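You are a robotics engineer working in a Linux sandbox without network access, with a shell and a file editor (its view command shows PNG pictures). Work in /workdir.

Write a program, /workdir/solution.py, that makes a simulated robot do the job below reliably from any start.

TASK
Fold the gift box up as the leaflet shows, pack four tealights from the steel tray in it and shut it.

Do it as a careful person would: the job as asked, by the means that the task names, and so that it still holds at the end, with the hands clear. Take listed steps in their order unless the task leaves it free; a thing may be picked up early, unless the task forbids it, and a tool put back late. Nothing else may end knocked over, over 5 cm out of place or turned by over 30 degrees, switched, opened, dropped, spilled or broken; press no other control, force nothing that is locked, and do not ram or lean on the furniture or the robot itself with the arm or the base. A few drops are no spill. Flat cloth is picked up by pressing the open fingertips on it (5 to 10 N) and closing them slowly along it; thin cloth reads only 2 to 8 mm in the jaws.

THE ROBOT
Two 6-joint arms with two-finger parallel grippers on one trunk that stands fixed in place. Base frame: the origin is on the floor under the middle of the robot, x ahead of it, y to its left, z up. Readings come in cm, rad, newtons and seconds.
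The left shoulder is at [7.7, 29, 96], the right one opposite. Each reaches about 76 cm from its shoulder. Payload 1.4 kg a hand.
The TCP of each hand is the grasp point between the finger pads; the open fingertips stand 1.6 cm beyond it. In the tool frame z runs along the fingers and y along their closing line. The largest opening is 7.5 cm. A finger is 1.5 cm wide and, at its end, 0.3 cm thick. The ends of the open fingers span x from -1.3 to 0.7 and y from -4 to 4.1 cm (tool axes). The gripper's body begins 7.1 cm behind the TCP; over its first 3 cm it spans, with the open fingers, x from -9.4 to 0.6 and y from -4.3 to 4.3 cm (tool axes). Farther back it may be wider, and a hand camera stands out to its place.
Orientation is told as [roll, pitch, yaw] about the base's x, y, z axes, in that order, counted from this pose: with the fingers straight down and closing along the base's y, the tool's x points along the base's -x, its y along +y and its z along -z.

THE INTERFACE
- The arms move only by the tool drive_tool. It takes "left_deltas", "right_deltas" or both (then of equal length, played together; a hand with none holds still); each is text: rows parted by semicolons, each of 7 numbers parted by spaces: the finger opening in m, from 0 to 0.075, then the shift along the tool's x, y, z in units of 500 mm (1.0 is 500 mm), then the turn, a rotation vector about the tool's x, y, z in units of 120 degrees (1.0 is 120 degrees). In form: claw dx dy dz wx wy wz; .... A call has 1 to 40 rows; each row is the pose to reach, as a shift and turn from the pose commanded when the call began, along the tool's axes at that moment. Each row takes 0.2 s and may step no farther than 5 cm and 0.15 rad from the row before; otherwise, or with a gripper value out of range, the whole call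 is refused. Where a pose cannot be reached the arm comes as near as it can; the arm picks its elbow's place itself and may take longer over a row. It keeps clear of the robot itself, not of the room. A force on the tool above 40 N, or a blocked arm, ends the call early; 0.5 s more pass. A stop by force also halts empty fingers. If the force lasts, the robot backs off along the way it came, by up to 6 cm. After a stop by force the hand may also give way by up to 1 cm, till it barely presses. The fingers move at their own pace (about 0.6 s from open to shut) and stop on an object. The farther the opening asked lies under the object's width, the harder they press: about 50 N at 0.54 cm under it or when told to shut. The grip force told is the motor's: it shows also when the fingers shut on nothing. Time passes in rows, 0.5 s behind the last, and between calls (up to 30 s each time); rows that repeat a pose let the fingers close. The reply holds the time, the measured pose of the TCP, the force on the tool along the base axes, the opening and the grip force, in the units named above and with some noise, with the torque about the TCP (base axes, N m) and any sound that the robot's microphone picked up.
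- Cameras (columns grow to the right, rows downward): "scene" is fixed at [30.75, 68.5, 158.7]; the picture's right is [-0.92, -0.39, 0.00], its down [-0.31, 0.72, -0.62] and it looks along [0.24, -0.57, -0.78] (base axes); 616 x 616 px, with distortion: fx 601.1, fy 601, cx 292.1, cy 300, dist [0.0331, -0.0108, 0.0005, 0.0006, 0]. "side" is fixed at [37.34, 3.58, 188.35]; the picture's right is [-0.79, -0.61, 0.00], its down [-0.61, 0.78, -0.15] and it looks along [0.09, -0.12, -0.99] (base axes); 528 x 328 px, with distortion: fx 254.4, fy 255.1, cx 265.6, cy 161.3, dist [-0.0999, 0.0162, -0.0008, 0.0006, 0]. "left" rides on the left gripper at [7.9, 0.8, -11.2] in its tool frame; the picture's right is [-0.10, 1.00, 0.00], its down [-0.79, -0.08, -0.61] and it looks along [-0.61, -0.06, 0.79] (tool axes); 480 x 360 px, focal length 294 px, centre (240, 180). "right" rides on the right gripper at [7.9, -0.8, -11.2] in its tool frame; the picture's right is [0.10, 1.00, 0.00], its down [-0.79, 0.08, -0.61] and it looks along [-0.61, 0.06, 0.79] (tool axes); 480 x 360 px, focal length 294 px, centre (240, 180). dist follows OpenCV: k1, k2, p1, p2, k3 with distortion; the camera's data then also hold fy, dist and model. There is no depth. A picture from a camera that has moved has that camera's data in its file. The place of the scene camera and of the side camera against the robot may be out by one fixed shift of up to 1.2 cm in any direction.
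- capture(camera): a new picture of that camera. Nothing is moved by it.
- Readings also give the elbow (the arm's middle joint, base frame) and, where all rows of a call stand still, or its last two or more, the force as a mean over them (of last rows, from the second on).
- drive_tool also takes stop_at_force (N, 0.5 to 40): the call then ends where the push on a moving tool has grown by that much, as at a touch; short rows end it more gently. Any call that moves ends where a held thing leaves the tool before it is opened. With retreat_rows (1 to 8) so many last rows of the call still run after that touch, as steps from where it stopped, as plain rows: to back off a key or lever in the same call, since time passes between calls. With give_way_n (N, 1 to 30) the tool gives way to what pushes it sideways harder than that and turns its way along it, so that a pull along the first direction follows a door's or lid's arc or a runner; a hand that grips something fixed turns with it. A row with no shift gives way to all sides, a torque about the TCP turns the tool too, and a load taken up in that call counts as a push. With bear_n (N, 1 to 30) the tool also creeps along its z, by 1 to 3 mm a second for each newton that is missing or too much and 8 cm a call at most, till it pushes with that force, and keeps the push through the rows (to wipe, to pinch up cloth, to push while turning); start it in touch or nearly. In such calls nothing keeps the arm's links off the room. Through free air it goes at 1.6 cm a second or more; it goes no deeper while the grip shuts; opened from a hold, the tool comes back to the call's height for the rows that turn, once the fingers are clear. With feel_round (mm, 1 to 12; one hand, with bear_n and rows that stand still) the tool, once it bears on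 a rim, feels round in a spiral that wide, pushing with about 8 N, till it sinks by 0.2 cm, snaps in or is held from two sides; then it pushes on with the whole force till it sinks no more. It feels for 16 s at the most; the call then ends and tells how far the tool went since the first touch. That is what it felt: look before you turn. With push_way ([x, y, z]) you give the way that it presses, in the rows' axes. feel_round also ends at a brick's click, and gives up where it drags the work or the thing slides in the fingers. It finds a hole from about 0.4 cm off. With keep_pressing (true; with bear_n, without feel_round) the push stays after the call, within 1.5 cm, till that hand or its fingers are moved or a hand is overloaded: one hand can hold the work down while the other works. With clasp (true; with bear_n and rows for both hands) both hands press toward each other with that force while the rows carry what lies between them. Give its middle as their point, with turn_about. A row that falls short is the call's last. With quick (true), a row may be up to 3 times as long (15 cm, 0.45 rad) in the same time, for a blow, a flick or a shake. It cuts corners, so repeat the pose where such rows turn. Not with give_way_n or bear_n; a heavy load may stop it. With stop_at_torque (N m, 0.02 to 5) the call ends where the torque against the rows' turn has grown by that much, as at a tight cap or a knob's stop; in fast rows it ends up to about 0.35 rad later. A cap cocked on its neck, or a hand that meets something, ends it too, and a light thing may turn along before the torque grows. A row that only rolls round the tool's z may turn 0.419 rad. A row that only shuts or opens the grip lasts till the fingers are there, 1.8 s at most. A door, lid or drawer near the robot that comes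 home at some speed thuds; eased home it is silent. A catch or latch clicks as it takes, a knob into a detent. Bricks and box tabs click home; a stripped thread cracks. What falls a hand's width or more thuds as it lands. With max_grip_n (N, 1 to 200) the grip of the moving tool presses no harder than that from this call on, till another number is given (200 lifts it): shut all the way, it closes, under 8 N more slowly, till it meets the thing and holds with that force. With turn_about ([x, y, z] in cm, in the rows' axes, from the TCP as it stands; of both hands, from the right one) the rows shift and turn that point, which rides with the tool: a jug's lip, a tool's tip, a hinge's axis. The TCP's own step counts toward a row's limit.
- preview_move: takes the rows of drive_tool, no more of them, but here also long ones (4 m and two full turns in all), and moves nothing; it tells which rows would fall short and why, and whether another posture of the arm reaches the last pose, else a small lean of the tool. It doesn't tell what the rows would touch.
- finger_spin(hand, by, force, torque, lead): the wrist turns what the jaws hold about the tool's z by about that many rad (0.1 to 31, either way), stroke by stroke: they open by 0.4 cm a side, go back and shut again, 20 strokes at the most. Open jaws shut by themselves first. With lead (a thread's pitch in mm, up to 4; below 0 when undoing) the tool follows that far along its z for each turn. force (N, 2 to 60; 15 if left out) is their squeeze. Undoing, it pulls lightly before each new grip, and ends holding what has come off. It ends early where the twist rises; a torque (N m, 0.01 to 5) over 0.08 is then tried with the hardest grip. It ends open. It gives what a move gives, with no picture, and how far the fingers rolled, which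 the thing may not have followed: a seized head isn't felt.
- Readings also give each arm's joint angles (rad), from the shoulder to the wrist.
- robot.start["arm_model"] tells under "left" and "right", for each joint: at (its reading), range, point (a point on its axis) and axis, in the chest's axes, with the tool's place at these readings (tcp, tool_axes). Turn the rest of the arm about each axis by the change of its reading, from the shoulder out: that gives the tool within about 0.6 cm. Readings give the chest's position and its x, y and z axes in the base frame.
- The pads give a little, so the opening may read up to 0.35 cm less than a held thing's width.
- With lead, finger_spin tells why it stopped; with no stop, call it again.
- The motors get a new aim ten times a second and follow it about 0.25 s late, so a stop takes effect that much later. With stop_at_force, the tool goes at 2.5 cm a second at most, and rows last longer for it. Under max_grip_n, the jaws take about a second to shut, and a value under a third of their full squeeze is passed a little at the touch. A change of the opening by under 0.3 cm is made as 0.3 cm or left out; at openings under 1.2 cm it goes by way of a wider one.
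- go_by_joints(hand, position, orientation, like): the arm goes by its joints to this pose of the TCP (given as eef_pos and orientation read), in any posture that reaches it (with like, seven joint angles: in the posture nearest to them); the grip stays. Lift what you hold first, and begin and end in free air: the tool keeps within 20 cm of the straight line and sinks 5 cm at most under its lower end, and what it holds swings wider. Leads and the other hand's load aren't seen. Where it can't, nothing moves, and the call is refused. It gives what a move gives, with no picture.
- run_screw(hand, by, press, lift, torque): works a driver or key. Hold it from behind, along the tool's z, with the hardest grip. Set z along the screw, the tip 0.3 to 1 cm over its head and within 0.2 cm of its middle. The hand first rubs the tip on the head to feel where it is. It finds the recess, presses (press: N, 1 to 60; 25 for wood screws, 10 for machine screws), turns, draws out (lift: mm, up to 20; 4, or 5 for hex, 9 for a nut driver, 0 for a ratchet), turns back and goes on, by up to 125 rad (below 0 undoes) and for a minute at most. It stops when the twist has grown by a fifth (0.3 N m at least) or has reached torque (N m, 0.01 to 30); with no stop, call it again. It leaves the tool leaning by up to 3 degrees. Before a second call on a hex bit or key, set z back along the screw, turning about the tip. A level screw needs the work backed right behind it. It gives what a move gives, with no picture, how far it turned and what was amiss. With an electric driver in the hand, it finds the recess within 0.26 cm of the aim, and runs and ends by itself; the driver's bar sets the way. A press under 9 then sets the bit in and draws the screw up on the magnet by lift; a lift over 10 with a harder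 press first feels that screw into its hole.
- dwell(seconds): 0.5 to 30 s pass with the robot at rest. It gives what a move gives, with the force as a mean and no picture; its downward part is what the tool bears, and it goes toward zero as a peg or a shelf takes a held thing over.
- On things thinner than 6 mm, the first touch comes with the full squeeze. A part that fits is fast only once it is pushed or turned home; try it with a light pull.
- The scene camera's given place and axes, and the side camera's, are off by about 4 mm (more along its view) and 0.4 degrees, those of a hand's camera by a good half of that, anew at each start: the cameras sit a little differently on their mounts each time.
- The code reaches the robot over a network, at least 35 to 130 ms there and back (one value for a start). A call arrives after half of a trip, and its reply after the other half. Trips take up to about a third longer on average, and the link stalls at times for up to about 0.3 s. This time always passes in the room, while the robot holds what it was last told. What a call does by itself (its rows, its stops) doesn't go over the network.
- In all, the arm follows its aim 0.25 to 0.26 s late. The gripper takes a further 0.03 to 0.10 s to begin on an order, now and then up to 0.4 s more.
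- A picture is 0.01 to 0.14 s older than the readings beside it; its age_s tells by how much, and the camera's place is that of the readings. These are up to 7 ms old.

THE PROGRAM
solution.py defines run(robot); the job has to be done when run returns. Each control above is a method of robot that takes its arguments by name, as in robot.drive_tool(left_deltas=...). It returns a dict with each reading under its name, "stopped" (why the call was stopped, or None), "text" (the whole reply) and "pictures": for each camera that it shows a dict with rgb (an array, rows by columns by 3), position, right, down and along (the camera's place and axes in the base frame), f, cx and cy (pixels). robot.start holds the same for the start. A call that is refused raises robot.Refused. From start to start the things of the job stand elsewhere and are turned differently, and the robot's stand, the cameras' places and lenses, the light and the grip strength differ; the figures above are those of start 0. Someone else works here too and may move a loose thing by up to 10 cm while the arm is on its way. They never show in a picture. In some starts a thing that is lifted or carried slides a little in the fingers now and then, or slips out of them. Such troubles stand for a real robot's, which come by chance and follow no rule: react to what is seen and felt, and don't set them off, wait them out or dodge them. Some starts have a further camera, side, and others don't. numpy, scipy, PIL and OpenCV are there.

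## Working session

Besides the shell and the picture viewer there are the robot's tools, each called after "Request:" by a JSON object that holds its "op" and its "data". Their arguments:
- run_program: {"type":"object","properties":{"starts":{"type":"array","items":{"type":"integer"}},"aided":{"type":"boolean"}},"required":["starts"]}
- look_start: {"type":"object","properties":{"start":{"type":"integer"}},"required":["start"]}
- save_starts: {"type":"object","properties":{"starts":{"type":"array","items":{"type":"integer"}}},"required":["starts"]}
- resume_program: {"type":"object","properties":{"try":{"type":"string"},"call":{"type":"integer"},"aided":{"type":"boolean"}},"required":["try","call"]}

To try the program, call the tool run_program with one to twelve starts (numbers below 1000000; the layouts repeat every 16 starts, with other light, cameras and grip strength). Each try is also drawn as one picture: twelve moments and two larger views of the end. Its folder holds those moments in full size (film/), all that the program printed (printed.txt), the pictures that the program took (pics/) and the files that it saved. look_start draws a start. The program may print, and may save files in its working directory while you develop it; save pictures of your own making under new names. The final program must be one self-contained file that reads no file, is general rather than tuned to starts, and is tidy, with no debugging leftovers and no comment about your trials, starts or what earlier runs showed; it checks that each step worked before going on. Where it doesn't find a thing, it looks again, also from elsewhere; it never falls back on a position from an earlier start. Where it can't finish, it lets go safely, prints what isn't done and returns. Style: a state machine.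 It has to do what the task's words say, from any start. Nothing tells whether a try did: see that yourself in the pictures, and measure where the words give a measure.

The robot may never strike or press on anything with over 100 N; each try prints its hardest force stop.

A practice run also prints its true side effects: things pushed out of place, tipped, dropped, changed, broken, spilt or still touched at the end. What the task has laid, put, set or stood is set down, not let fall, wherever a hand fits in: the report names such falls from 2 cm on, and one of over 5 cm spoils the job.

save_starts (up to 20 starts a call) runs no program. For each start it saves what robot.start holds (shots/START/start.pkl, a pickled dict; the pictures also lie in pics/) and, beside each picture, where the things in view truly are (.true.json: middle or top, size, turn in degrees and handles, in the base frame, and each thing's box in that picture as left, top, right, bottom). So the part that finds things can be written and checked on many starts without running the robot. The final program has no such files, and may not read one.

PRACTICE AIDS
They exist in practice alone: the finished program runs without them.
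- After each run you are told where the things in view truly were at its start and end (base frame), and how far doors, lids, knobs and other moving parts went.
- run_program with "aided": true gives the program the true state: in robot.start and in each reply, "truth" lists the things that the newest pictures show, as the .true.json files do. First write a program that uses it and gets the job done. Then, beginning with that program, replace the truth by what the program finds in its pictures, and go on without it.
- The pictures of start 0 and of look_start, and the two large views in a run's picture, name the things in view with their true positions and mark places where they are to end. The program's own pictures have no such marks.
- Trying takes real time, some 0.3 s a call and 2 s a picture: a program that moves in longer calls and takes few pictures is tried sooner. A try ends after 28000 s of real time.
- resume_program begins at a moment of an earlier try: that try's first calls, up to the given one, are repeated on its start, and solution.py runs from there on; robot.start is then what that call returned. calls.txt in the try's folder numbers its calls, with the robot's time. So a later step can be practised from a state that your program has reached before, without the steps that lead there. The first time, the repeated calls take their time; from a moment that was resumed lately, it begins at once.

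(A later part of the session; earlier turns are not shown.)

```bash
cd /workdir && cat src/g_packing.py
```

```text
    # -- the lid

    def back_angles(self):
        angles = self.belief.angles
        return angles["back"], angles["lid"]

    def expect_back(self, *pairs):
        self.belief.guesses = [{"back": back, "lid": lid} for back, lid in pairs]
        self.belief.expect_shift(0.6, 2)

    def lid_section(self, hand):
        return Section(self.arms[hand], "back", samples=[(-8, 0), (-8, 30), (3, 30)])

    def stop_front(self, hand):
        """Stand shut fingers before the front wall, so that the box cannot slide that way."""
        cut = Section(self.arms[hand], "front", samples=[(0, 18), (0, 35)])
        self.approach(hand, cut.stop((-3, 12), 10).tip, 0)
        self.look(hand)
        self.move(hand, cut.stop((-2.5, 8), 35), cut.stop((-2, 3), 35), cut.stop((-0.6, 3), 35, speed=1))
        self.holding.add(hand)
        return cut

    def lift_by_wing(self, hand):
        """Start the back wall's crease, so that the lid's end stays off the table. The wing is taken
        near the lid's own crease, which then has the shorter lever and does not give first."""
        belief, arm, (back, lid) = self.belief, self.arms[hand], self.back_angles()
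        other = next(a for a in self.arms.values() if a is not arm)
        taken = belief.arm_spheres(other.hand, other.joints)
        most = np.clip(85 - lid, 45, 58)

        def grasp(hinge, fin, lag, lift):
            """On a wing, with the back wall at `lift`; the hand lags behind the lid's turn."""
            side = side_of(hinge)
            wing = panel_poses(belief.box, {**belief.angles, "back": lift, "lid": lid})[hinge]
            point = apply(wing, (side * (PANELS["wing+"].pivot[0] + 1.9), 18.5, CARD / 2))
            turn = rx(lift + lid - lag * lift / most) @ ry(side * (90 - belief.angles[hinge])) @ attitude(fin)
            return pose(belief.box[:3, :3] @ turn, point)

        def cost(way):
            tips = [grasp(*way, lift) for lift in (back, most / 2, most)]
            room = clearance(belief.arm_spheres(hand, arm.solve(tips[-1])), taken)
            return arm.awkwardness(*tips) + 0.03 * way[2] - 2 * min(room, 2)

        way = min(product(("wing+", "wing-"), (90, -90), (20, 32)), key=cost)

        def stop(lift, gap=0):
            return Stop(grasp(*way, lift), gap, speed=1.2)

        self.approach(hand, backed_off(stop(back), 9).tip, 4)
        self.look(hand)
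        self.expect_back((16, lid), (back, lid), (30, lid + 3), (0, lid + 20))
        self.move(hand, backed_off(stop(back, 4), 7), backed_off(stop(back, 4), 4), stop(back, 4))
        self.settle(hand)
        self.grip(hand, 0, 12)
        self.trace(hand, *[[stop(lift - 8), stop(lift)] for lift in np.linspace(back, most, 4)[1:]], limit=3)
        self.wait(3)
        self.move(hand, *[stop(lift) for lift in np.linspace(most, 26, 4)[1:]])
        self.grip(hand, 4, 12)
        self.move(hand, backed_off(stop(26, 4), 7))
        self.approach(hand, self.lid_section(hand).stop((-19, 19), 10).tip, 7.5)
        self.look(hand)

    def sweep_lid(self, hand):
        """Slide a finger under the lid's end and sweep the back wall upright."""
        cut = self.lid_section(hand)
        self.approach(hand, cut.stop((-19, 19), 10).tip, 7.5)
        self.look(hand)
        back, lid = self.back_angles()
        x, z = on_lid(back, lid, LID)
        low = max(0.5, z - 2.5)
        self.expect_back((45, 10), (back, lid), (30, 5), (55, 20), (60, 40))
        self.move(hand, *[cut.stop(point, lean, OUTER, 7.5, speed=speed) for point, lean, speed in (
            ((x - 4, z + 7), 44, 3), ((x - 2.5, low), 50, 1.5), ((x + 2, low), 50, 1.5))])
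        way = ((back + 10, 8, 50, 14.3), (max(back + 15, 35), 11, 50, 14), (55, 12, 50, 13.8),
               (75, 14, 48, 13.5), (88, 24, 45, 13.2), (90, 36, 42, 13))
        self.move(hand, *[cut.stop(on_lid(b, l, along), lean, OUTER, 7.5, 0.5 * heading(b + l + 90), 2)
                          for b, l, lean, along in way])
        self.wait(1.5)
        self.move(hand, cut.stop(on_lid(80, 22, 13), 45, OUTER, 7.5, speed=2),
                  cut.stop(on_lid(55, 15, 13.5), 48, OUTER, 7.5, speed=2),
                  cut.stop(on_lid(55, 15, 13.5) + [-11, 2], 50, OUTER, 7.5))
        self.look(hand)

    def close_lid(self, hand, front):
        """One hand, astride the back corner, brings the lid down. The other, which waits in the
        section `front`, folds the flap in and stays at the rim as a shoehorn for it."""
        belief, helper, cut = self.belief, front.arm.hand, self.lid_section(hand)

        def astride(back, lid, push=0.0, speed=1.5, off=0.0):
            lean = np.interp(back + lid, (65, 90, 120, 157, 180), (50, 42, 38, 34, 14))
            inward = heading(back + lid + 90)
            off += CARD / 2 + 0.35 * max(0, inward @ [cos(lean), sin(lean)])
            point = on_lid(back, lid, np.interp(back + lid, (157, 180), (6.3, 6.9)), off)
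            return cut.stop(point, lean, INNER, 7.5, push * inward, speed)

        def at_flap(lid, flap, offset, push=0.0, speed=1.2):
            x, z = on_panels([90, lid, flap], [WALL, LID, FLAP], 0)
            return front.stop(np.array([2 * HALF_LENGTH - x, z]) - offset, 18, force=(push, 0), speed=speed)

        def at_rim(x, z, push=0.0):
            return front.stop((x, z), 22, force=(push, 0), speed=0.8)

        back, lid = self.back_angles()
        upright = max(lid + 10, 25)
        self.parked.discard(hand)
        self.move(hand, cut.stop((-23, 15), 38, gap=7.5))
        self.expect_back((50, 50), (45, 15), (65, 55), (55, 30), (90, 90), (80, 75))
        self.move(hand, astride(back, lid, speed=2.5, off=3), astride(back, lid, off=0.5),
                  astride((back + 90) / 2, (lid + upright) / 2, 1), astride(90, upright, 1))
        self.move(hand, *[astride(90, fold, 2) for fold in np.linspace(upright, 67, 4)[1:]])
        self.settle(hand)
        self.move(helper, front.stop((-3, 3), 35), front.stop((-4, 8.5), 18))
        self.settle(helper)
        belief.guesses = [{"lid": fold} for fold in (64, 54, 74)]
        belief.expect_angle("back", 90, 1)
        belief.loosen(3, "flap")
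        self.look(helper)
        lid, flap = belief.angles["lid"], belief.angles["flap"]
        self.expect_back((90, 92), (50, 55), (80, 75), (65, 55), (90, 80), (45, 25))
        belief.expect_angle("flap", 70, 12)
        self.move(helper, at_flap(lid, flap, (1.3, 1.1)), at_flap(lid, flap, (0.3, 1.0), 1),
                  *[at_flap(lid, fold, (0.3, 1.0), 3) for fold in np.linspace(flap, 100, 4)[1:]])
        self.move_both({hand: [astride(90, 72, 4, 0.5)], helper: [at_flap(69, 103, (0.3, 1.0), 4, 0.8)]})
        self.move_both({hand: [astride(90, 79, 6, 0.5)], helper: [at_rim(1.3, 5.0, 4)]})
        self.move(hand, astride(90, 88, 13, 0.5))
        self.wait(1)
        self.move_both({hand: [astride(90, 90, 10, 0.5)], helper: [at_rim(0.4, 6.0), at_rim(-2.5, 6.2)]})
        self.wait(1.5)
        self.move(hand, astride(90, 90), astride(90, 90, off=2.5),
                  cut.stop((-3, 14), 25, gap=7.5), cut.stop((-16, 22), 15, gap=7.5))
        self.move(helper, front.stop((-5, 12), 18))
        self.holding.discard(helper)
        self.look(helper)

    def push_box(self, hand, distance):
        """Push the shut box to the robot's left, with two fingers on its wall."""
        belief = self.belief

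        def stop(travel, height, speed=2.5):
            yaw = azimuth(belief.box[:3, 1] * np.sign(belief.box[1, 1]))
            point = belief.box[:3, 3] + rz(yaw) @ [travel - HALF_LENGTH - 1.3, 0, height]
            return Stop(pose(attitude(yaw, 25), point), 7.5, speed=speed)

        self.approach(hand, stop(-3, 13).tip, 7.5)
        self.look(hand)
        goal = shift(*(stop(distance, 0).tip - stop(0, 0).tip)[:2, 3]) @ belief.box
        self.move(hand, stop(-2, 9), stop(-2, 2.8), stop(distance, 2.8, 1), stop(distance - 2, 2.8),
                  stop(distance - 3, 13))
        belief.expect_box(goal, 1.0, 4)
        self.look(hand)

    # -- the tray and the tealights

    def tealights(self, view, height=None):
        self.belief.see_fingertips(view)
        height = self.belief.table + WAX if height is None else height
        return view.find_tealights(self.belief.camera(view)[0], height)

    def see_tray(self, hand):
        """Whether the tray shows in the hand's camera, near where it is believed to be."""
        view = self.view(hand)
        self.belief.see_fingertips(view)
        found = find_tray(view, self.belief.camera(view)[0], self.tray, self.belief.table)
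        if found is not None:
            self.tray = found
        return found is not None

    def locate_tray(self, hand):
        """Look at the tray from above, if need be from several sides."""
        for aside in ((0, 0, 0), (0, 8, 0), (0, -8, 0), (-7, 0, 0)):
            self.approach(hand, self.arms[hand].viewpoint(self.tray[:3, 3] + aside, 40), 0)
            if self.see_tray(hand):
                return
        raise Failed("the tray is not to be seen")

    def slide_tray(self, hand, goal):
        """Take the tray by the middle of one side of its rim and slide it to a place."""
        arm, tray = self.arms[hand], self.tray
        grasps = [pose(rz(side)) @ pose(attitude(fin, lean), (TRAY_HALF - 0.3, 0, 0))
                  for side, fin, lean in product((0, 90, 180, 270), (90, -90), (0, 15, 30))]
        grasp = min(grasps, key=lambda grasp: arm.awkwardness(tray @ grasp, goal @ grasp) + 3 * grasp[2, 2])
        self.approach(hand, tray @ grasp @ shift(3, 0, -15), 0)
        if not self.see_tray(hand) or apart(self.tray, tray)[0] > 3:
            raise Failed("the tray is not where it was")
        start = Stop(self.tray @ grasp, 4.5, speed=1)
        self.move(hand, backed_off(start, 8), backed_off(start, 3))
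        self.settle(hand)
        self.move(hand, start, raised(start, -1.5, 1))
        level = shift(z=arm.tip[2, 3] + 0.2 - start.tip[2, 3])
        start, end = Stop(level @ start.tip, 4.5), Stop(level @ goal @ grasp, 0, speed=2)
        self.move(hand, start)
        self.grip(hand, 0)
        if not 0.07 < arm.opening < 0.9:
            raise Failed("the tray's rim is not between the fingers")
        if self.tray_home is None:
            self.tray_home = self.tray
        try:
            self.move(hand, end)
            self.settle(hand)
        finally:
            self.tray = inverse(level) @ arm.tip @ inverse(grasp)
        self.grip(hand, 3.5)
        self.move(hand, backed_off(Stop(end.tip), 10))

    def holds_tealight(self, hand):
        arm = self.arms[hand]
        return arm.gap == 0 and 1.5 < arm.opening < 5.6 and arm.squeeze > 3

    def over(self, hand, point, height, gap, speed=2.5, back=0):
        point = np.r_[point[:2], self.belief.table + height]
        return Stop(self.arms[hand].reaching(point, 28, back=back), gap, speed=speed)

    def take_tealight(self, hand, light):
        for _ in range(3):
            self.move(hand, backed_off(self.over(hand, light, 1, 7, back=11), 11, 3.5))
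            seen = self.tealights(self.view(hand))
            if not seen:
                raise Failed("the tealight is not where it was")
            nearest = min(seen, key=lambda point: np.linalg.norm(point - light))
            moved, light = np.linalg.norm(nearest - light) > 2.5, nearest
            if not moved:
                break
        grasp = self.over(hand, light, 0.8, 7, 1.2, 11)
        self.move(hand, backed_off(grasp, 3), grasp)
        self.settle(hand)
        self.taken_from = light
        self.grip(hand, 0, 12)
        if not self.holds_tealight(hand):
            raise Failed("the fingers have missed the tealight")

    def set_tealight(self, hand, place):
        """Carry the tealight just over the walls and stand it at a place on the box's floor."""
        arm, belief = self.arms[hand], self.belief
        self.carry_tealight(hand, apply(belief.box, place))
        view = self.look(hand)
        offsets = [point - arm.tip[:3, 3] for point in self.tealights(view, arm.tip[2, 3] + 1.3)]
        offset = min(offsets + [np.full(3, 9.0)], key=np.linalg.norm)
        self.stand_tealight(hand, apply(belief.box, place) - offset * (np.linalg.norm(offset[:2]) < 2))

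    def carry_tealight(self, hand, point):
        here = Stop(self.arms[hand].aimed_tip, 0)
        self.move(hand, raised(here, self.belief.table + 8 - here.tip[2, 3]), self.over(hand, point, 8, 0, 3),
                  through=False)

    def stand_tealight(self, hand, point):
        self.move(hand, self.over(hand, point, 6.8, 0), self.over(hand, point, 3.4, 0), through=False)
        self.settle(hand)
        self.move(hand, self.over(hand, point, 0.55, 0, 1), through=False)
        if self.arms[hand].tip[2, 3] > self.belief.table + 2.6:
            raise Failed("something is under the tealight")
        self.grip(hand, 6.2)
        self.move(hand, self.over(hand, point, 11, 6.2))
```

```bash
cd /workdir && cat src/h_job.py
```

```text
# ---------------------------------------------------------------- the state machine

SIDES, WINGS = ("side+", "side-"), ("wing+", "wing-")
PLACES = [np.array([x, y, WAX]) for y in (-2.7, 3.5) for x in (-3.1, 3.1)]  # in the box's frame
TEALIGHT = 5.2  # across, with a little room
TRAY_ASIDE = -39.5  # the y at which the tray is clear of the blank
NEAREST, FARTHEST = 38.8, 49  # of the box's x: room between the hand and the chest, and the arms' reach
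INSET = 15.3  # of the box from the table's edge, for a finger to stand before a flat panel
UPRIGHT = 86  # on a side wall that leans out farther, the ear stands too high for the rim
VISITS = 12  # of one state, before the job is given up


def free_place(lights):
    """In the box's frame: the place for one more tealight, and how far it is from the nearest of these."""
    def room(place):
        return min([np.linalg.norm(light - place) for light in lights] + [TEALIGHT + 0.6])

    def worth(place, nudge):
        return room(place + (*nudge, 0)) - 0.2 * np.linalg.norm(nudge)

    place, nudge = max(product(PLACES, product((0, -0.6, 0.6), repeat=2)), key=lambda pair: worth(*pair))
    return place + (*nudge, 0), room(place + (*nudge, 0))


def left_rim(tray):
    return tray[1, 3] + TRAY_HALF * np.abs(tray[1, :2]).sum()


class Job(Hands):
    """Each state is a method that does what the belief shows to be lacking, and returns the next."""

    def __init__(self, robot):
        super().__init__(robot)
        self.goal = self.front_hand = self.lid_hand = None
        self.place = self.front_stop = None
        self.presses, self.lifted = 0, False
        self.pushes = cycle((7, 7, 9.5, 7, 11, 7))

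    # -- helpers

    def survey(self, turn):
        """Look over the table with all cameras until two of them agree on the box.
        What the last deed has done to the creases is left for a closer look."""
        belief = self.belief
        guesses, belief.guesses = belief.guesses, [{}]
        for x, y in ((42, 22), (46, 36), (36, 16)):
            for hand, sign in zip(HANDS, (1, -1)):
                self.rise(hand)
                self.parked.discard(hand)
                self.swing(hand, self.arms[hand].viewpoint(np.array([x, sign * y, belief.table]), 45))
            views = [self.view(name) for name in (*self.fixed_cameras, *HANDS)]
            belief.expect_box(belief.search(views, 36, turn), 1.5, 3)
            if sum(belief.see(view) for view in views) >= 2:
                belief.guesses = guesses
                return views
        belief.guesses = guesses
        raise Lost("the box is not to be seen")

    def recover(self, trouble):
        for hand in HANDS:
            if not self.holds_tealight(hand):
                self.let_go(hand)
        self.belief.expect_shift(0.6, 2)
        if isinstance(trouble, Lost):
            self.survey(32)
        self.keep_place(3)

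    def raise_side(self, hinges, enough=UPRIGHT):
        cut = min((Section(arm, hinge, along) for arm in self.arms.values() for hinge in hinges
                   for along in (-4, 0, 4)), key=lambda cut: cut.awkwardness + 0.05 * abs(cut.along))
        self.fold_up(cut, WALL, enough)

    def work_at(self, place):
        self.work_place = place
        self.keep_place(2.2)

    def goal_beyond(self, x):
        return shift(max(0, min(x, FARTHEST) - self.goal[0, 3])) @ self.goal

    def far_and_near(self, hinges):
        return sorted(hinges, key=lambda hinge: -side_of(hinge) * self.goal[0, 0])

    def hold_for_front(self):
        if self.lid_hand not in self.holding:
            arm = self.arms[self.front_hand]
            cut = Section(arm, "front")
            busy = [self.ear_stop(arm, "front ear" + tag, fold) for tag in "+-" for fold in (0, 90, 150)]
            busy += [cut.stop((0, 1.5)), self.sweep_stop(cut, *self.SWEEP_WAY[-1])]
            busy += [self.wall_section(arm, hinge).stop((2.5, 3.2)) for hinge in SIDES]
            self.hold_floor(self.lid_hand, [stop.tip for stop in busy])

    def right_walls(self):
        for hinge in SIDES:
            if self.belief.angles[hinge] < UPRIGHT + 1:
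                self.right_wall(self.front_hand, hinge)

    def tray_is_aside(self):
        """Whether the tray is seen to be clear of the blank; if it is not, it is slid aside."""
        self.locate_tray("right")
        if left_rim(self.tray) < TRAY_ASIDE + TRAY_HALF + 1.5:
            return True
        x, _, z = self.tray[:3, 3]
        square = rz(90 * round(azimuth(self.tray[:, 0]) / 90))
        self.slide_tray("right", pose(square, (np.clip(x, 39, 45), TRAY_ASIDE, z)))
        return False

    def lights_in_box(self):
        """The tealights that show when the right hand looks into the box, in the box's frame."""
        self.approach("right", self.arms["right"].viewpoint(self.belief.box[:3, 3], 35), 7)
        view = self.look("right")
        return [apply(inverse(self.belief.box), point) for point in self.tealights(view)]

    def spare_tealight(self):
        """One that stands outside the box: in the tray, or wherever it has got to."""
        box, tray = self.belief.box, self.tray[:3, 3]
        for point in (tray, tray + (0, 12, 0), (tray + box[:3, 3]) / 2, box[:3, 3] - (0, 10, 0),
                      tray - (10, 0, 0), tray + (8, 0, 0)):
            self.approach("right", self.arms["right"].viewpoint(point, 36), 7)
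            lights = [light for light in self.tealights(self.view("right"))
                      if np.abs(apply(inverse(box), light)[:2]).max() > HALF_LENGTH]
            if lights:
                return min(lights, key=self.arms["right"].radius)
        raise Failed("no more tealights are to be seen")

    def lid_is_shut(self):
        back, lid = self.back_angles()
        return back > 80 and back + lid > 173

    # -- states

    def find_things(self):
        belief = self.belief
        self.park("right")
        views = self.survey(180)
        lights = [light for view in views for light in view.find_tealights(belief.camera(view)[0], belief.table + WAX)]
        self.tray = shift(*np.median(lights, 0)) if lights else shift(belief.box[0, 3], -22, belief.table)
        # The box is worked on between the arms, its lid to one side, no farther out than the blank lay.
        lid_right = belief.box[1, 1] < 0
        self.front_hand, self.lid_hand = HANDS if lid_right else HANDS[::-1]
        ahead = np.concatenate([apply(belief.box, panel.corners)[:, 0] for panel in PANELS.values()])
        belief.edge = ahead.min()
        x = np.clip(min(ahead.min() + 9, ahead.max() - 10.5), 37.7, 41.5)
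        self.goal = pose(rz(180 * lid_right), (x, 6 if lid_right else -4.5, belief.table))
        return self.move_tray_aside

    def move_tray_aside(self):
        return self.raise_first_side if self.tray_is_aside() else self.move_tray_aside

    def raise_first_side(self):
        """Far enough to serve as a handle."""
        self.raise_side([hinge for hinge in SIDES if self.belief.angles[hinge] > 8] or SIDES, 55)
        return self.raise_far_side

    def raise_far_side(self):
        hinge = self.far_and_near(SIDES)[0]
        if self.belief.angles[hinge] < UPRIGHT:
            self.work_at(shift(y=22 - self.goal[1, 3]) @ self.goal)
            self.raise_side([hinge])
        return self.raise_near_side

    def raise_near_side(self):
        hinge = self.far_and_near(SIDES)[1]
        if self.belief.angles[hinge] < 54:
            self.work_at(self.goal_beyond(max(NEAREST, self.belief.edge + INSET)))
            self.raise_side([hinge], 55)
        self.work_at(self.goal_beyond(NEAREST))
        if self.belief.angles[hinge] < UPRIGHT:
            self.raise_side([hinge])
        return self.fold_front_ears

    def fold_front_ears(self):
        self.keep_place(2.2)
        self.hold_for_front()
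        for tag in "+-":
            if self.belief.angles["front ear" + tag] < 70:
                self.fold_ear(self.front_hand, "front ear" + tag, 70)
        self.right_walls()
        if min(self.belief.angles["front ear" + tag] for tag in "+-") < 66:
            return self.fold_front_ears
        return self.raise_front_wall

    def raise_front_wall(self):
        front, roll = self.front_angles()
        if front > 35 and roll > 20:
            return self.roll_front_wall
        self.hold_for_front()
        if on_inner_wall(front, roll, INNER_WALL)[1] < 0.7:
            self.lift_front(self.front_hand, next(self.pushes))
        else:
            self.sweep_front(self.front_hand)
        return self.raise_front_wall

    def roll_front_wall(self):
        front, roll = self.front_angles()
        rolled = front > 82 and roll > 165
        if rolled and (self.clicks >= 2 or self.presses >= 2):
            return self.fold_back_ears
        self.hold_for_front()
        if rolled:
            self.press_front_home(self.front_hand)
            self.presses += 1
        else:
            self.right_walls()
            self.tuck_front(self.front_hand)
        return self.roll_front_wall

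    def fold_back_ears(self):
        self.holding.clear()
        self.work_at(self.goal)
        self.hold_front(self.front_hand)
        for tag in "+-":
            if self.belief.angles["back ear" + tag] < 76:
                self.fold_ear(self.lid_hand, "back ear" + tag, 76)
        self.let_go(self.front_hand)
        return self.raise_wings

    def raise_wings(self):
        for hinge, place in zip(self.far_and_near(WINGS), (self.goal, self.goal_beyond(self.belief.edge + INSET))):
            if self.belief.angles[hinge] < 86:
                self.work_at(place)
                self.fold_up(Section(self.arms[self.lid_hand], hinge, 22.5), WING, 86)
        return self.raise_flap

    def raise_flap(self):
        if not self.tray_is_aside():
            return self.raise_flap
        end = apply(self.goal, PANELS["flap"].corners)[:, 1].min()
        self.work_at(shift(y=max(0, left_rim(self.tray) + 4.2 - end)) @ self.goal)  # room for a finger
        # Only the spring of this crease keeps the lid shut, so it is not laid over.
        self.fold_up(Section(self.arms[self.lid_hand], "flap", aside=2.5), FLAP, 44, 110, 0.5)
        return self.pack

    def pack(self):
        if not self.holds_tealight("right"):
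            lights = [light for light in self.lights_in_box() if np.abs(light[:2]).max() < HALF_LENGTH]
            if len(lights) >= 4:
                return self.raise_lid
            self.place, room = free_place(lights)
            if room > TEALIGHT:
                light = self.spare_tealight()
            else:  # one has slipped and stands in the way
                lights.sort(key=lambda light: np.abs(light[:2]).min())
                light, self.place = apply(self.belief.box, lights[0]), free_place(lights[1:])[0]
            self.take_tealight("right", light)
        self.set_tealight("right", self.place)
        return self.pack

    def raise_lid(self):
        back, lid = self.back_angles()
        if back > 33:
            return self.shut_lid
        if self.lifted and on_lid(back, lid, LID)[1] > 1.5:
            self.lifted = False
            self.front_stop = self.stop_front(self.front_hand)
            self.sweep_lid(self.lid_hand)
        else:
            self.hold_front(self.front_hand)
            self.lift_by_wing(self.lid_hand)
            self.let_go(self.front_hand)
            self.lifted = True
        return self.raise_lid

    def shut_lid(self):
        if self.lid_is_shut():
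            return self.make_room
        if self.front_hand not in self.holding:
            self.front_stop = self.stop_front(self.front_hand)
            self.approach(self.lid_hand, self.lid_section(self.lid_hand).stop((-21, 22), 15).tip, 7.5)
            self.look(self.lid_hand)
            return self.raise_lid
        self.close_lid(self.lid_hand, self.front_stop)
        return self.shut_lid

    def make_room(self):
        self.work_place = None
        if self.tray_home is None:
            return self.check
        lack = left_rim(self.tray_home) + 2 + HALF_LENGTH - self.belief.box[1, 3]
        if lack < 0:
            return self.return_tray
        self.push_box("right", lack + 2)
        return self.make_room

    def return_tray(self):
        self.locate_tray("right")
        distance, angle = apart(self.tray, self.tray_home)
        if distance < 2.5 and np.degrees(angle) < 12:
            return self.check
        self.slide_tray("right", self.tray_home)
        return self.return_tray

    def check(self):
        self.expect_back((90, 92), (80, 75), (65, 55), (50, 50))
        self.approach("right", self.arms["right"].viewpoint(self.belief.box[:3, 3], 42), 7.5)
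        self.look("right")
        return self.finish if self.lid_is_shut() else self.shut_lid

    def finish(self):
        """Stand down what is still held and take the hands clear."""
        for hand in HANDS:
            with suppress(Failed, self.robot.Refused):
                if self.holds_tealight(hand):
                    self.carry_tealight(hand, self.taken_from)
                    self.stand_tealight(hand, self.taken_from)
                self.let_go(hand)
        for hand in HANDS:
            with suppress(Failed, self.robot.Refused):
                self.park(hand)


def run(robot):
    job = Job(robot)
    state, trouble, visits = job.find_things, None, Counter()
    while state is not None:
        visits[state] += 1
        if visits[state] > VISITS:
            print(f"Not done: {state.__name__.replace('_', ' ')} and what follows ({trouble or 'it does not hold'}).")
            state, trouble = job.finish, None
        try:
            if trouble is not None:
                job.recover(trouble)
            state, trouble = state(), None
        except (Failed, robot.Refused) as error:
            trouble = error
```

```bash
cd /workdir && cp -r src old/src_106b && timeout 500 python mock.py 0 2>&1 | tail -5; cat solution.py; cat dev.py
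```

```text
     fold_front_ears/right_walls/right_wall {'short_deg': 5.4}
     roll_front_wall/right_walls/right_wall {'short_deg': 5.4}
     raise_wings/fold_up/flatten {'short_cm': 1.5, 'short_deg': 24.1}
     raise_lid/lift_by_wing {'arms': 0.8}
{'find_things': 4, 'move_tray_aside': 20, 'raise_first_side': 49, 'raise_far_side': 93, 'raise_near_side': 47, 'fold_front_ears': 104, 'raise_front_wall': 47, 'roll_front_wall': 116, 'fold_back_ears': 75, 'raise_wings': 151, 'raise_flap': 64, 'pack': 87, 'raise_lid': 56, 'shut_lid': 23, 'return_tray': 20, 'check': 3, 'finish': 3}
import sys; sys.path.insert(0,'/workdir')
import dev
def run(robot):
    job=dev.begin(robot); dev.drive(job,job.find_things,troubles=4,repeats=4)
"""Development wrapper (not part of the solution)."""
import glob, pickle, os, sys, time, traceback
SRC=''.join(open(f).read() for f in sorted(glob.glob('/workdir/src/*.py')))
START=int(os.getcwd().split('start')[-1]) if 'start' in os.getcwd() else -1
ALL=os.path.abspath('all.py') if START>=0 else '/workdir/v/all.py'
open(ALL,'w').write(SRC)
exec(compile(SRC,ALL,'exec'),globals())
np.set_printoptions(linewidth=220,suppress=True,precision=2)
TRUE={'front wall':'front','wall top':'rim','inner wall':'inner','back wall':'back','lid':'lid','lid flap':'flap','right side':'side+','left side':'side-','right front ear':'front ear+','left front ear':'front ear-','right back ear':'back ear+','left back ear':'back ear-','right lid wing':'wing+','left lid wing':'wing-'}
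def short(n): return n.replace('front ear','fe').replace('back ear','be').replace('side','s').replace('wing','w').replace('front','fr').replace('inner','in').replace('back','bk').replace('flap','fl')
def where(k=3):
    st=[f.name for f in traceback.extract_stack() if f.filename==ALL and f.name not in('run','call','play','move','move_both','trace','steps','view')]
    return '/'.join(st[-k:])
class Enough(BaseException): pass
class Spy:
    """Wraps the robot: counts calls, keeps the truth."""
    def __init__(s,robot,n=0):
        s.r=robot; s.start=robot.start; s.Refused=robot.Refused; s.n=n; s.truth={}; s.lights=[]; s.last=robot.start; s.job=None; s.before={}
        s.trace=open('trace.txt','w',buffering=1); s.note(robot.start); s.picture=None
    def note(s,r):
        if 't' in r: s.last=r
        for t in r.get('truth') or []: s.truth[t['name']]=dict(t,n=s.n)
        if r.get('truth'): s.lights=[t for t in r['truth'] if t['name']=='tealight']
        txt=[l for l in r.get('text','').split('\n') if l.strip() and not l.startswith(('t:','left_','right_','chest','truth')) and 'so far' not in l and 'picture' not in l and 'joints allow' not in l and l.strip()!='taken']
        if txt or r.get('stopped'): print('   [%d] %s !!'%(s.n,where(2)),[t[:170].replace('; the commanded pose is now the measured one','') for t in txt] or r.get('stopped'))
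    def __getattr__(s,k):
        def f(**a):
            s.n+=1; r=getattr(s.r,k)(**a); s.note(r)
            if k=='capture': s.picture=r['pictures'][a['camera']]
            elif s.job is not None:
                line='[%d] %.0f %s'%(s.n,s.last['t'],where(2))+('' if k=='drive_tool' else ' '+k[:5]); I=inverse(s.job.belief.box); g=lambda v:','.join('%.1f'%x for x in v)
                line=line.replace('press_down','pd').replace('fold_up/','')
                for h in HANDS:
                    if h+'_deltas' in a or a.get('hand')==h:
                        arm=s.job.arms[h]; arm.read(r); p=(I@arm.tip)[:3,3]; d=(I@arm.aimed_tip)[:3,3]
                        line+=' %s %s err %s g%.1f N%.0f F%.0f'%(h[0],g(p),g(p-d),arm.opening,arm.squeeze,np.linalg.norm(r[h+'_force']))
                now=s.now(); ch=' '.join('%s=%.0f'%(short(h),v) for h,v in now.items() if abs(v-s.before.get(h,0))>0.9); s.before.update({h:v for h,v in now.items() if abs(v-s.before.get(h,0))>0.9})
                b=s.box(); print(line,'|',ch,*(['|',b] if b!=s.before.get('box') else []),file=s.trace); s.before['box']=b
            return r
        return f
    def now(s): return {TRUE[n[9:]]:t['now'] for n,t in sorted(s.truth.items()) if 'now' in t and n[9:] in TRUE}
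    def fresh(s,h): return any(TRUE.get(n[9:])==h and t['n']==s.n for n,t in s.truth.items())
    def box(s):
        b=s.truth.get('gift box'); return '' if not b else '%.1f %.1f %.0f'%(*b['centre'][:2],b['yaw'])+(' tilt %s'%b['tilt'] if b['tilt'] else '')
def draw(belief,view,k=1):
    im=cv2.resize(view.rgb[:,:,::-1],None,fx=k,fy=k,interpolation=cv2.INTER_CUBIC).copy()
    e,idx,_,noise=belief.edge_rows(view)
    if len(idx):
        off,ok=view.find_edges(*e,4); ok&=np.abs(off)<0.6*noise+0.6
        for a,c,o in zip(e[0],e[2],ok): cv2.circle(im,tuple(((a+.5)*k*8).astype(int)-4),9,[(0,160,0),(255,0,0),(0,255,255),(255,255,0)][c] if o else (0,0,255),-1,cv2.LINE_AA,3)
    return im
def compare(b,now,box,said=None,fresh=lambda h:True):
    out=''
    if box: out='box %.1f %.1f %.0f z%.1f |'%(*(b.x[:2]-box['centre'][:2]),wrap(np.degrees(b.x[2])-box['yaw']),b.table-74)
    for h,a in b.angles.items():
        t=now.get(h); bad=t is not None and fresh(h) and abs(a-t)>(6 if h not in('rim','inner') else 15)
        if (bad or abs(a-(said or {}).get(h,0))>4):
            out+=' %s=%.0f~%.0f'%(short(h),a,b.doubt(h))+('' if t is None else '(%.0f%s)'%(t,'' if fresh(h) else '?'))+'*'*int(bad)
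            if said is not None: said[h]=a
    return out
_see,_fit,_view=Belief.see,Belief.fit,Body.view
SAID={}; SPY=None; FITS=[]
def fit(self,view):
    r=_fit(self,view); FITS.append((r[0].sum(),r[1].sum())); return r
def see(self,*views):
    if SPY is None: return _see(self,*views)
    os.makedirs('looks',exist_ok=True); FITS.clear(); spy=SPY; view=views[-1]; n=view.n
    pickle.dump(dict(name=view.name,picture=view.picture,joints=view.joints,gaps=view.gaps,more=[(v.name,v.picture,v.joints,v.gaps) for v in views[:-1]],belief={k:v for k,v in self.__dict__.items()},now=view.now,fresh=view.fresh,box=spy.truth.get('gift box'),where=where(4),lights=spy.lights),open('looks/%03d.pkl'%n,'wb'))
    t=time.process_time(); ok=_see(self,*views); best=max(FITS,key=lambda f:f[0]-.6*f[1])
    cv2.imwrite('looks/%03d.jpg'%n,np.hstack([draw(self,v) for v in views if v.rgb.shape==view.rgb.shape]))
    print('[%d] %s %s %d/%d x%d%s'%(n,where(2).replace('/look',''),view.name[0:2],*best,len(FITS),'' if ok else ' LOST'),compare(self,view.now,spy.truth.get('gift box'),SAID,lambda h:any(h in v.fresh for v in views)))
    return ok
def view(self,name):
    v=_view(self,name); v.n=SPY.n; v.picture=SPY.picture; v.now=SPY.now(); v.fresh=[h for h in HINGES if SPY.fresh(h)]; return v
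Belief.see,Belief.fit,Body.view=see,fit,view
_tray=find_tray
def find_tray(view,camera,near,table):
    m=_tray(view,camera,near,table); t=SPY.truth.get('steel tray') if SPY else None
    if SPY:
        os.makedirs('looks',exist_ok=True); pickle.dump(dict(name=view.name,picture=view.picture,camera=camera,near=near,table=table,tray=t),open('looks/tray%03d.pkl'%view.n,'wb'))
        print('[%d] tray'%SPY.n,None if m is None else '%.1f %.1f %.0f'%(*m[:2,3],azimuth(m[:,0])),'true',t and (t['centre'][:2],t['yaw']))
    return m
_lights=Hands.tealights
def tealights(self,view,height=None):
    L=_lights(self,view,height); T=[np.array(t['centre']) for t in SPY.lights]
    os.makedirs('looks',exist_ok=True); pickle.dump(dict(name=view.name,picture=view.picture,camera=self.belief.camera(view)[0],height=height,table=self.belief.table,lights=SPY.lights),open('looks/lights%03d.pkl'%view.n,'wb'))
    print('[%d] %s lights %d/%d'%(SPY.n,where(1),len(L),len(T)),*['%.1f,%.1f'%tuple(min((p-t for t in T),key=lambda d:np.linalg.norm(d[:2]))[:2]) for p in L if T]); return L
Hands.tealights=tealights
def pad(b):
    n=len(b.x)
    if n<72:
        b.x=np.r_[b.x,np.zeros(72-n)]; c=np.eye(72)*1e-4; c[:n,:n]=b.cov; b.cov=c
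def checkpoint(job,name):
    r=job.robot; job.robot=None; os.makedirs('cp',exist_ok=True)
    pickle.dump((job,name,r.n,r.truth),open('cp/%03d_%s.pkl'%(r.n,name),'wb')); job.robot=r
def restore(path,robot):
    global SPY
    job,name,n,truth=pickle.load(open(path,'rb')); SPY=job.robot=Spy(robot,n); SPY.truth={**truth,**SPY.truth}; SPY.job=job
    for k,v in Job(SPY).__dict__.items(): job.__dict__.setdefault(k,v)
    pad(job.belief)
    return job,name
def drive(job,state,until=None,troubles=3,limit=2500,repeats=4):
    """The solution's own loop, with a log."""
    spy=job.robot; trouble=None; visits=Counter(); t0=time.time()
    try:
        while state is not None and state.__name__!=until:
            name=state.__name__; visits[name]+=1
            if visits[name]>repeats+5*(name=='pack')+5*('front_wall' in name) or spy.last['t']>limit: print('ENOUGH in',name); break
            try:
                if trouble is not None: job.recover(trouble)
                checkpoint(job,name); print('== %s (call %d, t %.0f, real %.0f)'%(name,spy.n,spy.last['t'],time.time()-t0))
                state,trouble=state(),None
            except (Failed,spy.Refused) as e:
                trouble=e; troubles-=1; print('TROUBLE',type(e).__name__,e,'in','/'.join(f.name for f in traceback.extract_tb(e.__traceback__)[1:4]))
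                if troubles<0: break
        if state is not None and trouble is None: checkpoint(job,state.__name__)
    except Exception: traceback.print_exc(file=sys.stdout)
    print('END',state and state.__name__,'call',spy.n,'t %.0f real %.0f'%(spy.last['t'],time.time()-t0),' '.join('%s=%.0f'%(short(h),v) for h,v in spy.now().items()),'|',spy.box())
def begin(robot):
    global SPY
    SPY=Spy(robot); job=SPY.job=Job(SPY); return job
if START>=0: sys.stdout=open('log.txt','w',buffering=1)
def at_look(run,n,robot):
    """Resume at call n-1 of a run, where call n was a look."""
    cps=[p for p in sorted(glob.glob('/workdir/runs/%s/cp/*.pkl'%run),key=lambda p:int(os.path.basename(p).split('_')[0])) if int(os.path.basename(p).split('_')[0])<n]
    job,name=restore(cps[-1],robot); SPY.n=n-1
    look=pickle.load(open('/workdir/runs/%s/looks/%03d.pkl'%(run,n),'rb')); job.belief.__dict__.update(look['belief']); pad(job.belief)
    for h,arm in job.arms.items():
        arm.read(robot.start); arm.restart(); arm.chain=job.belief.chains[h] if hasattr(job.belief,'chains') else arm.chain
    job.parked.discard(look['name'])
    return job,name
```

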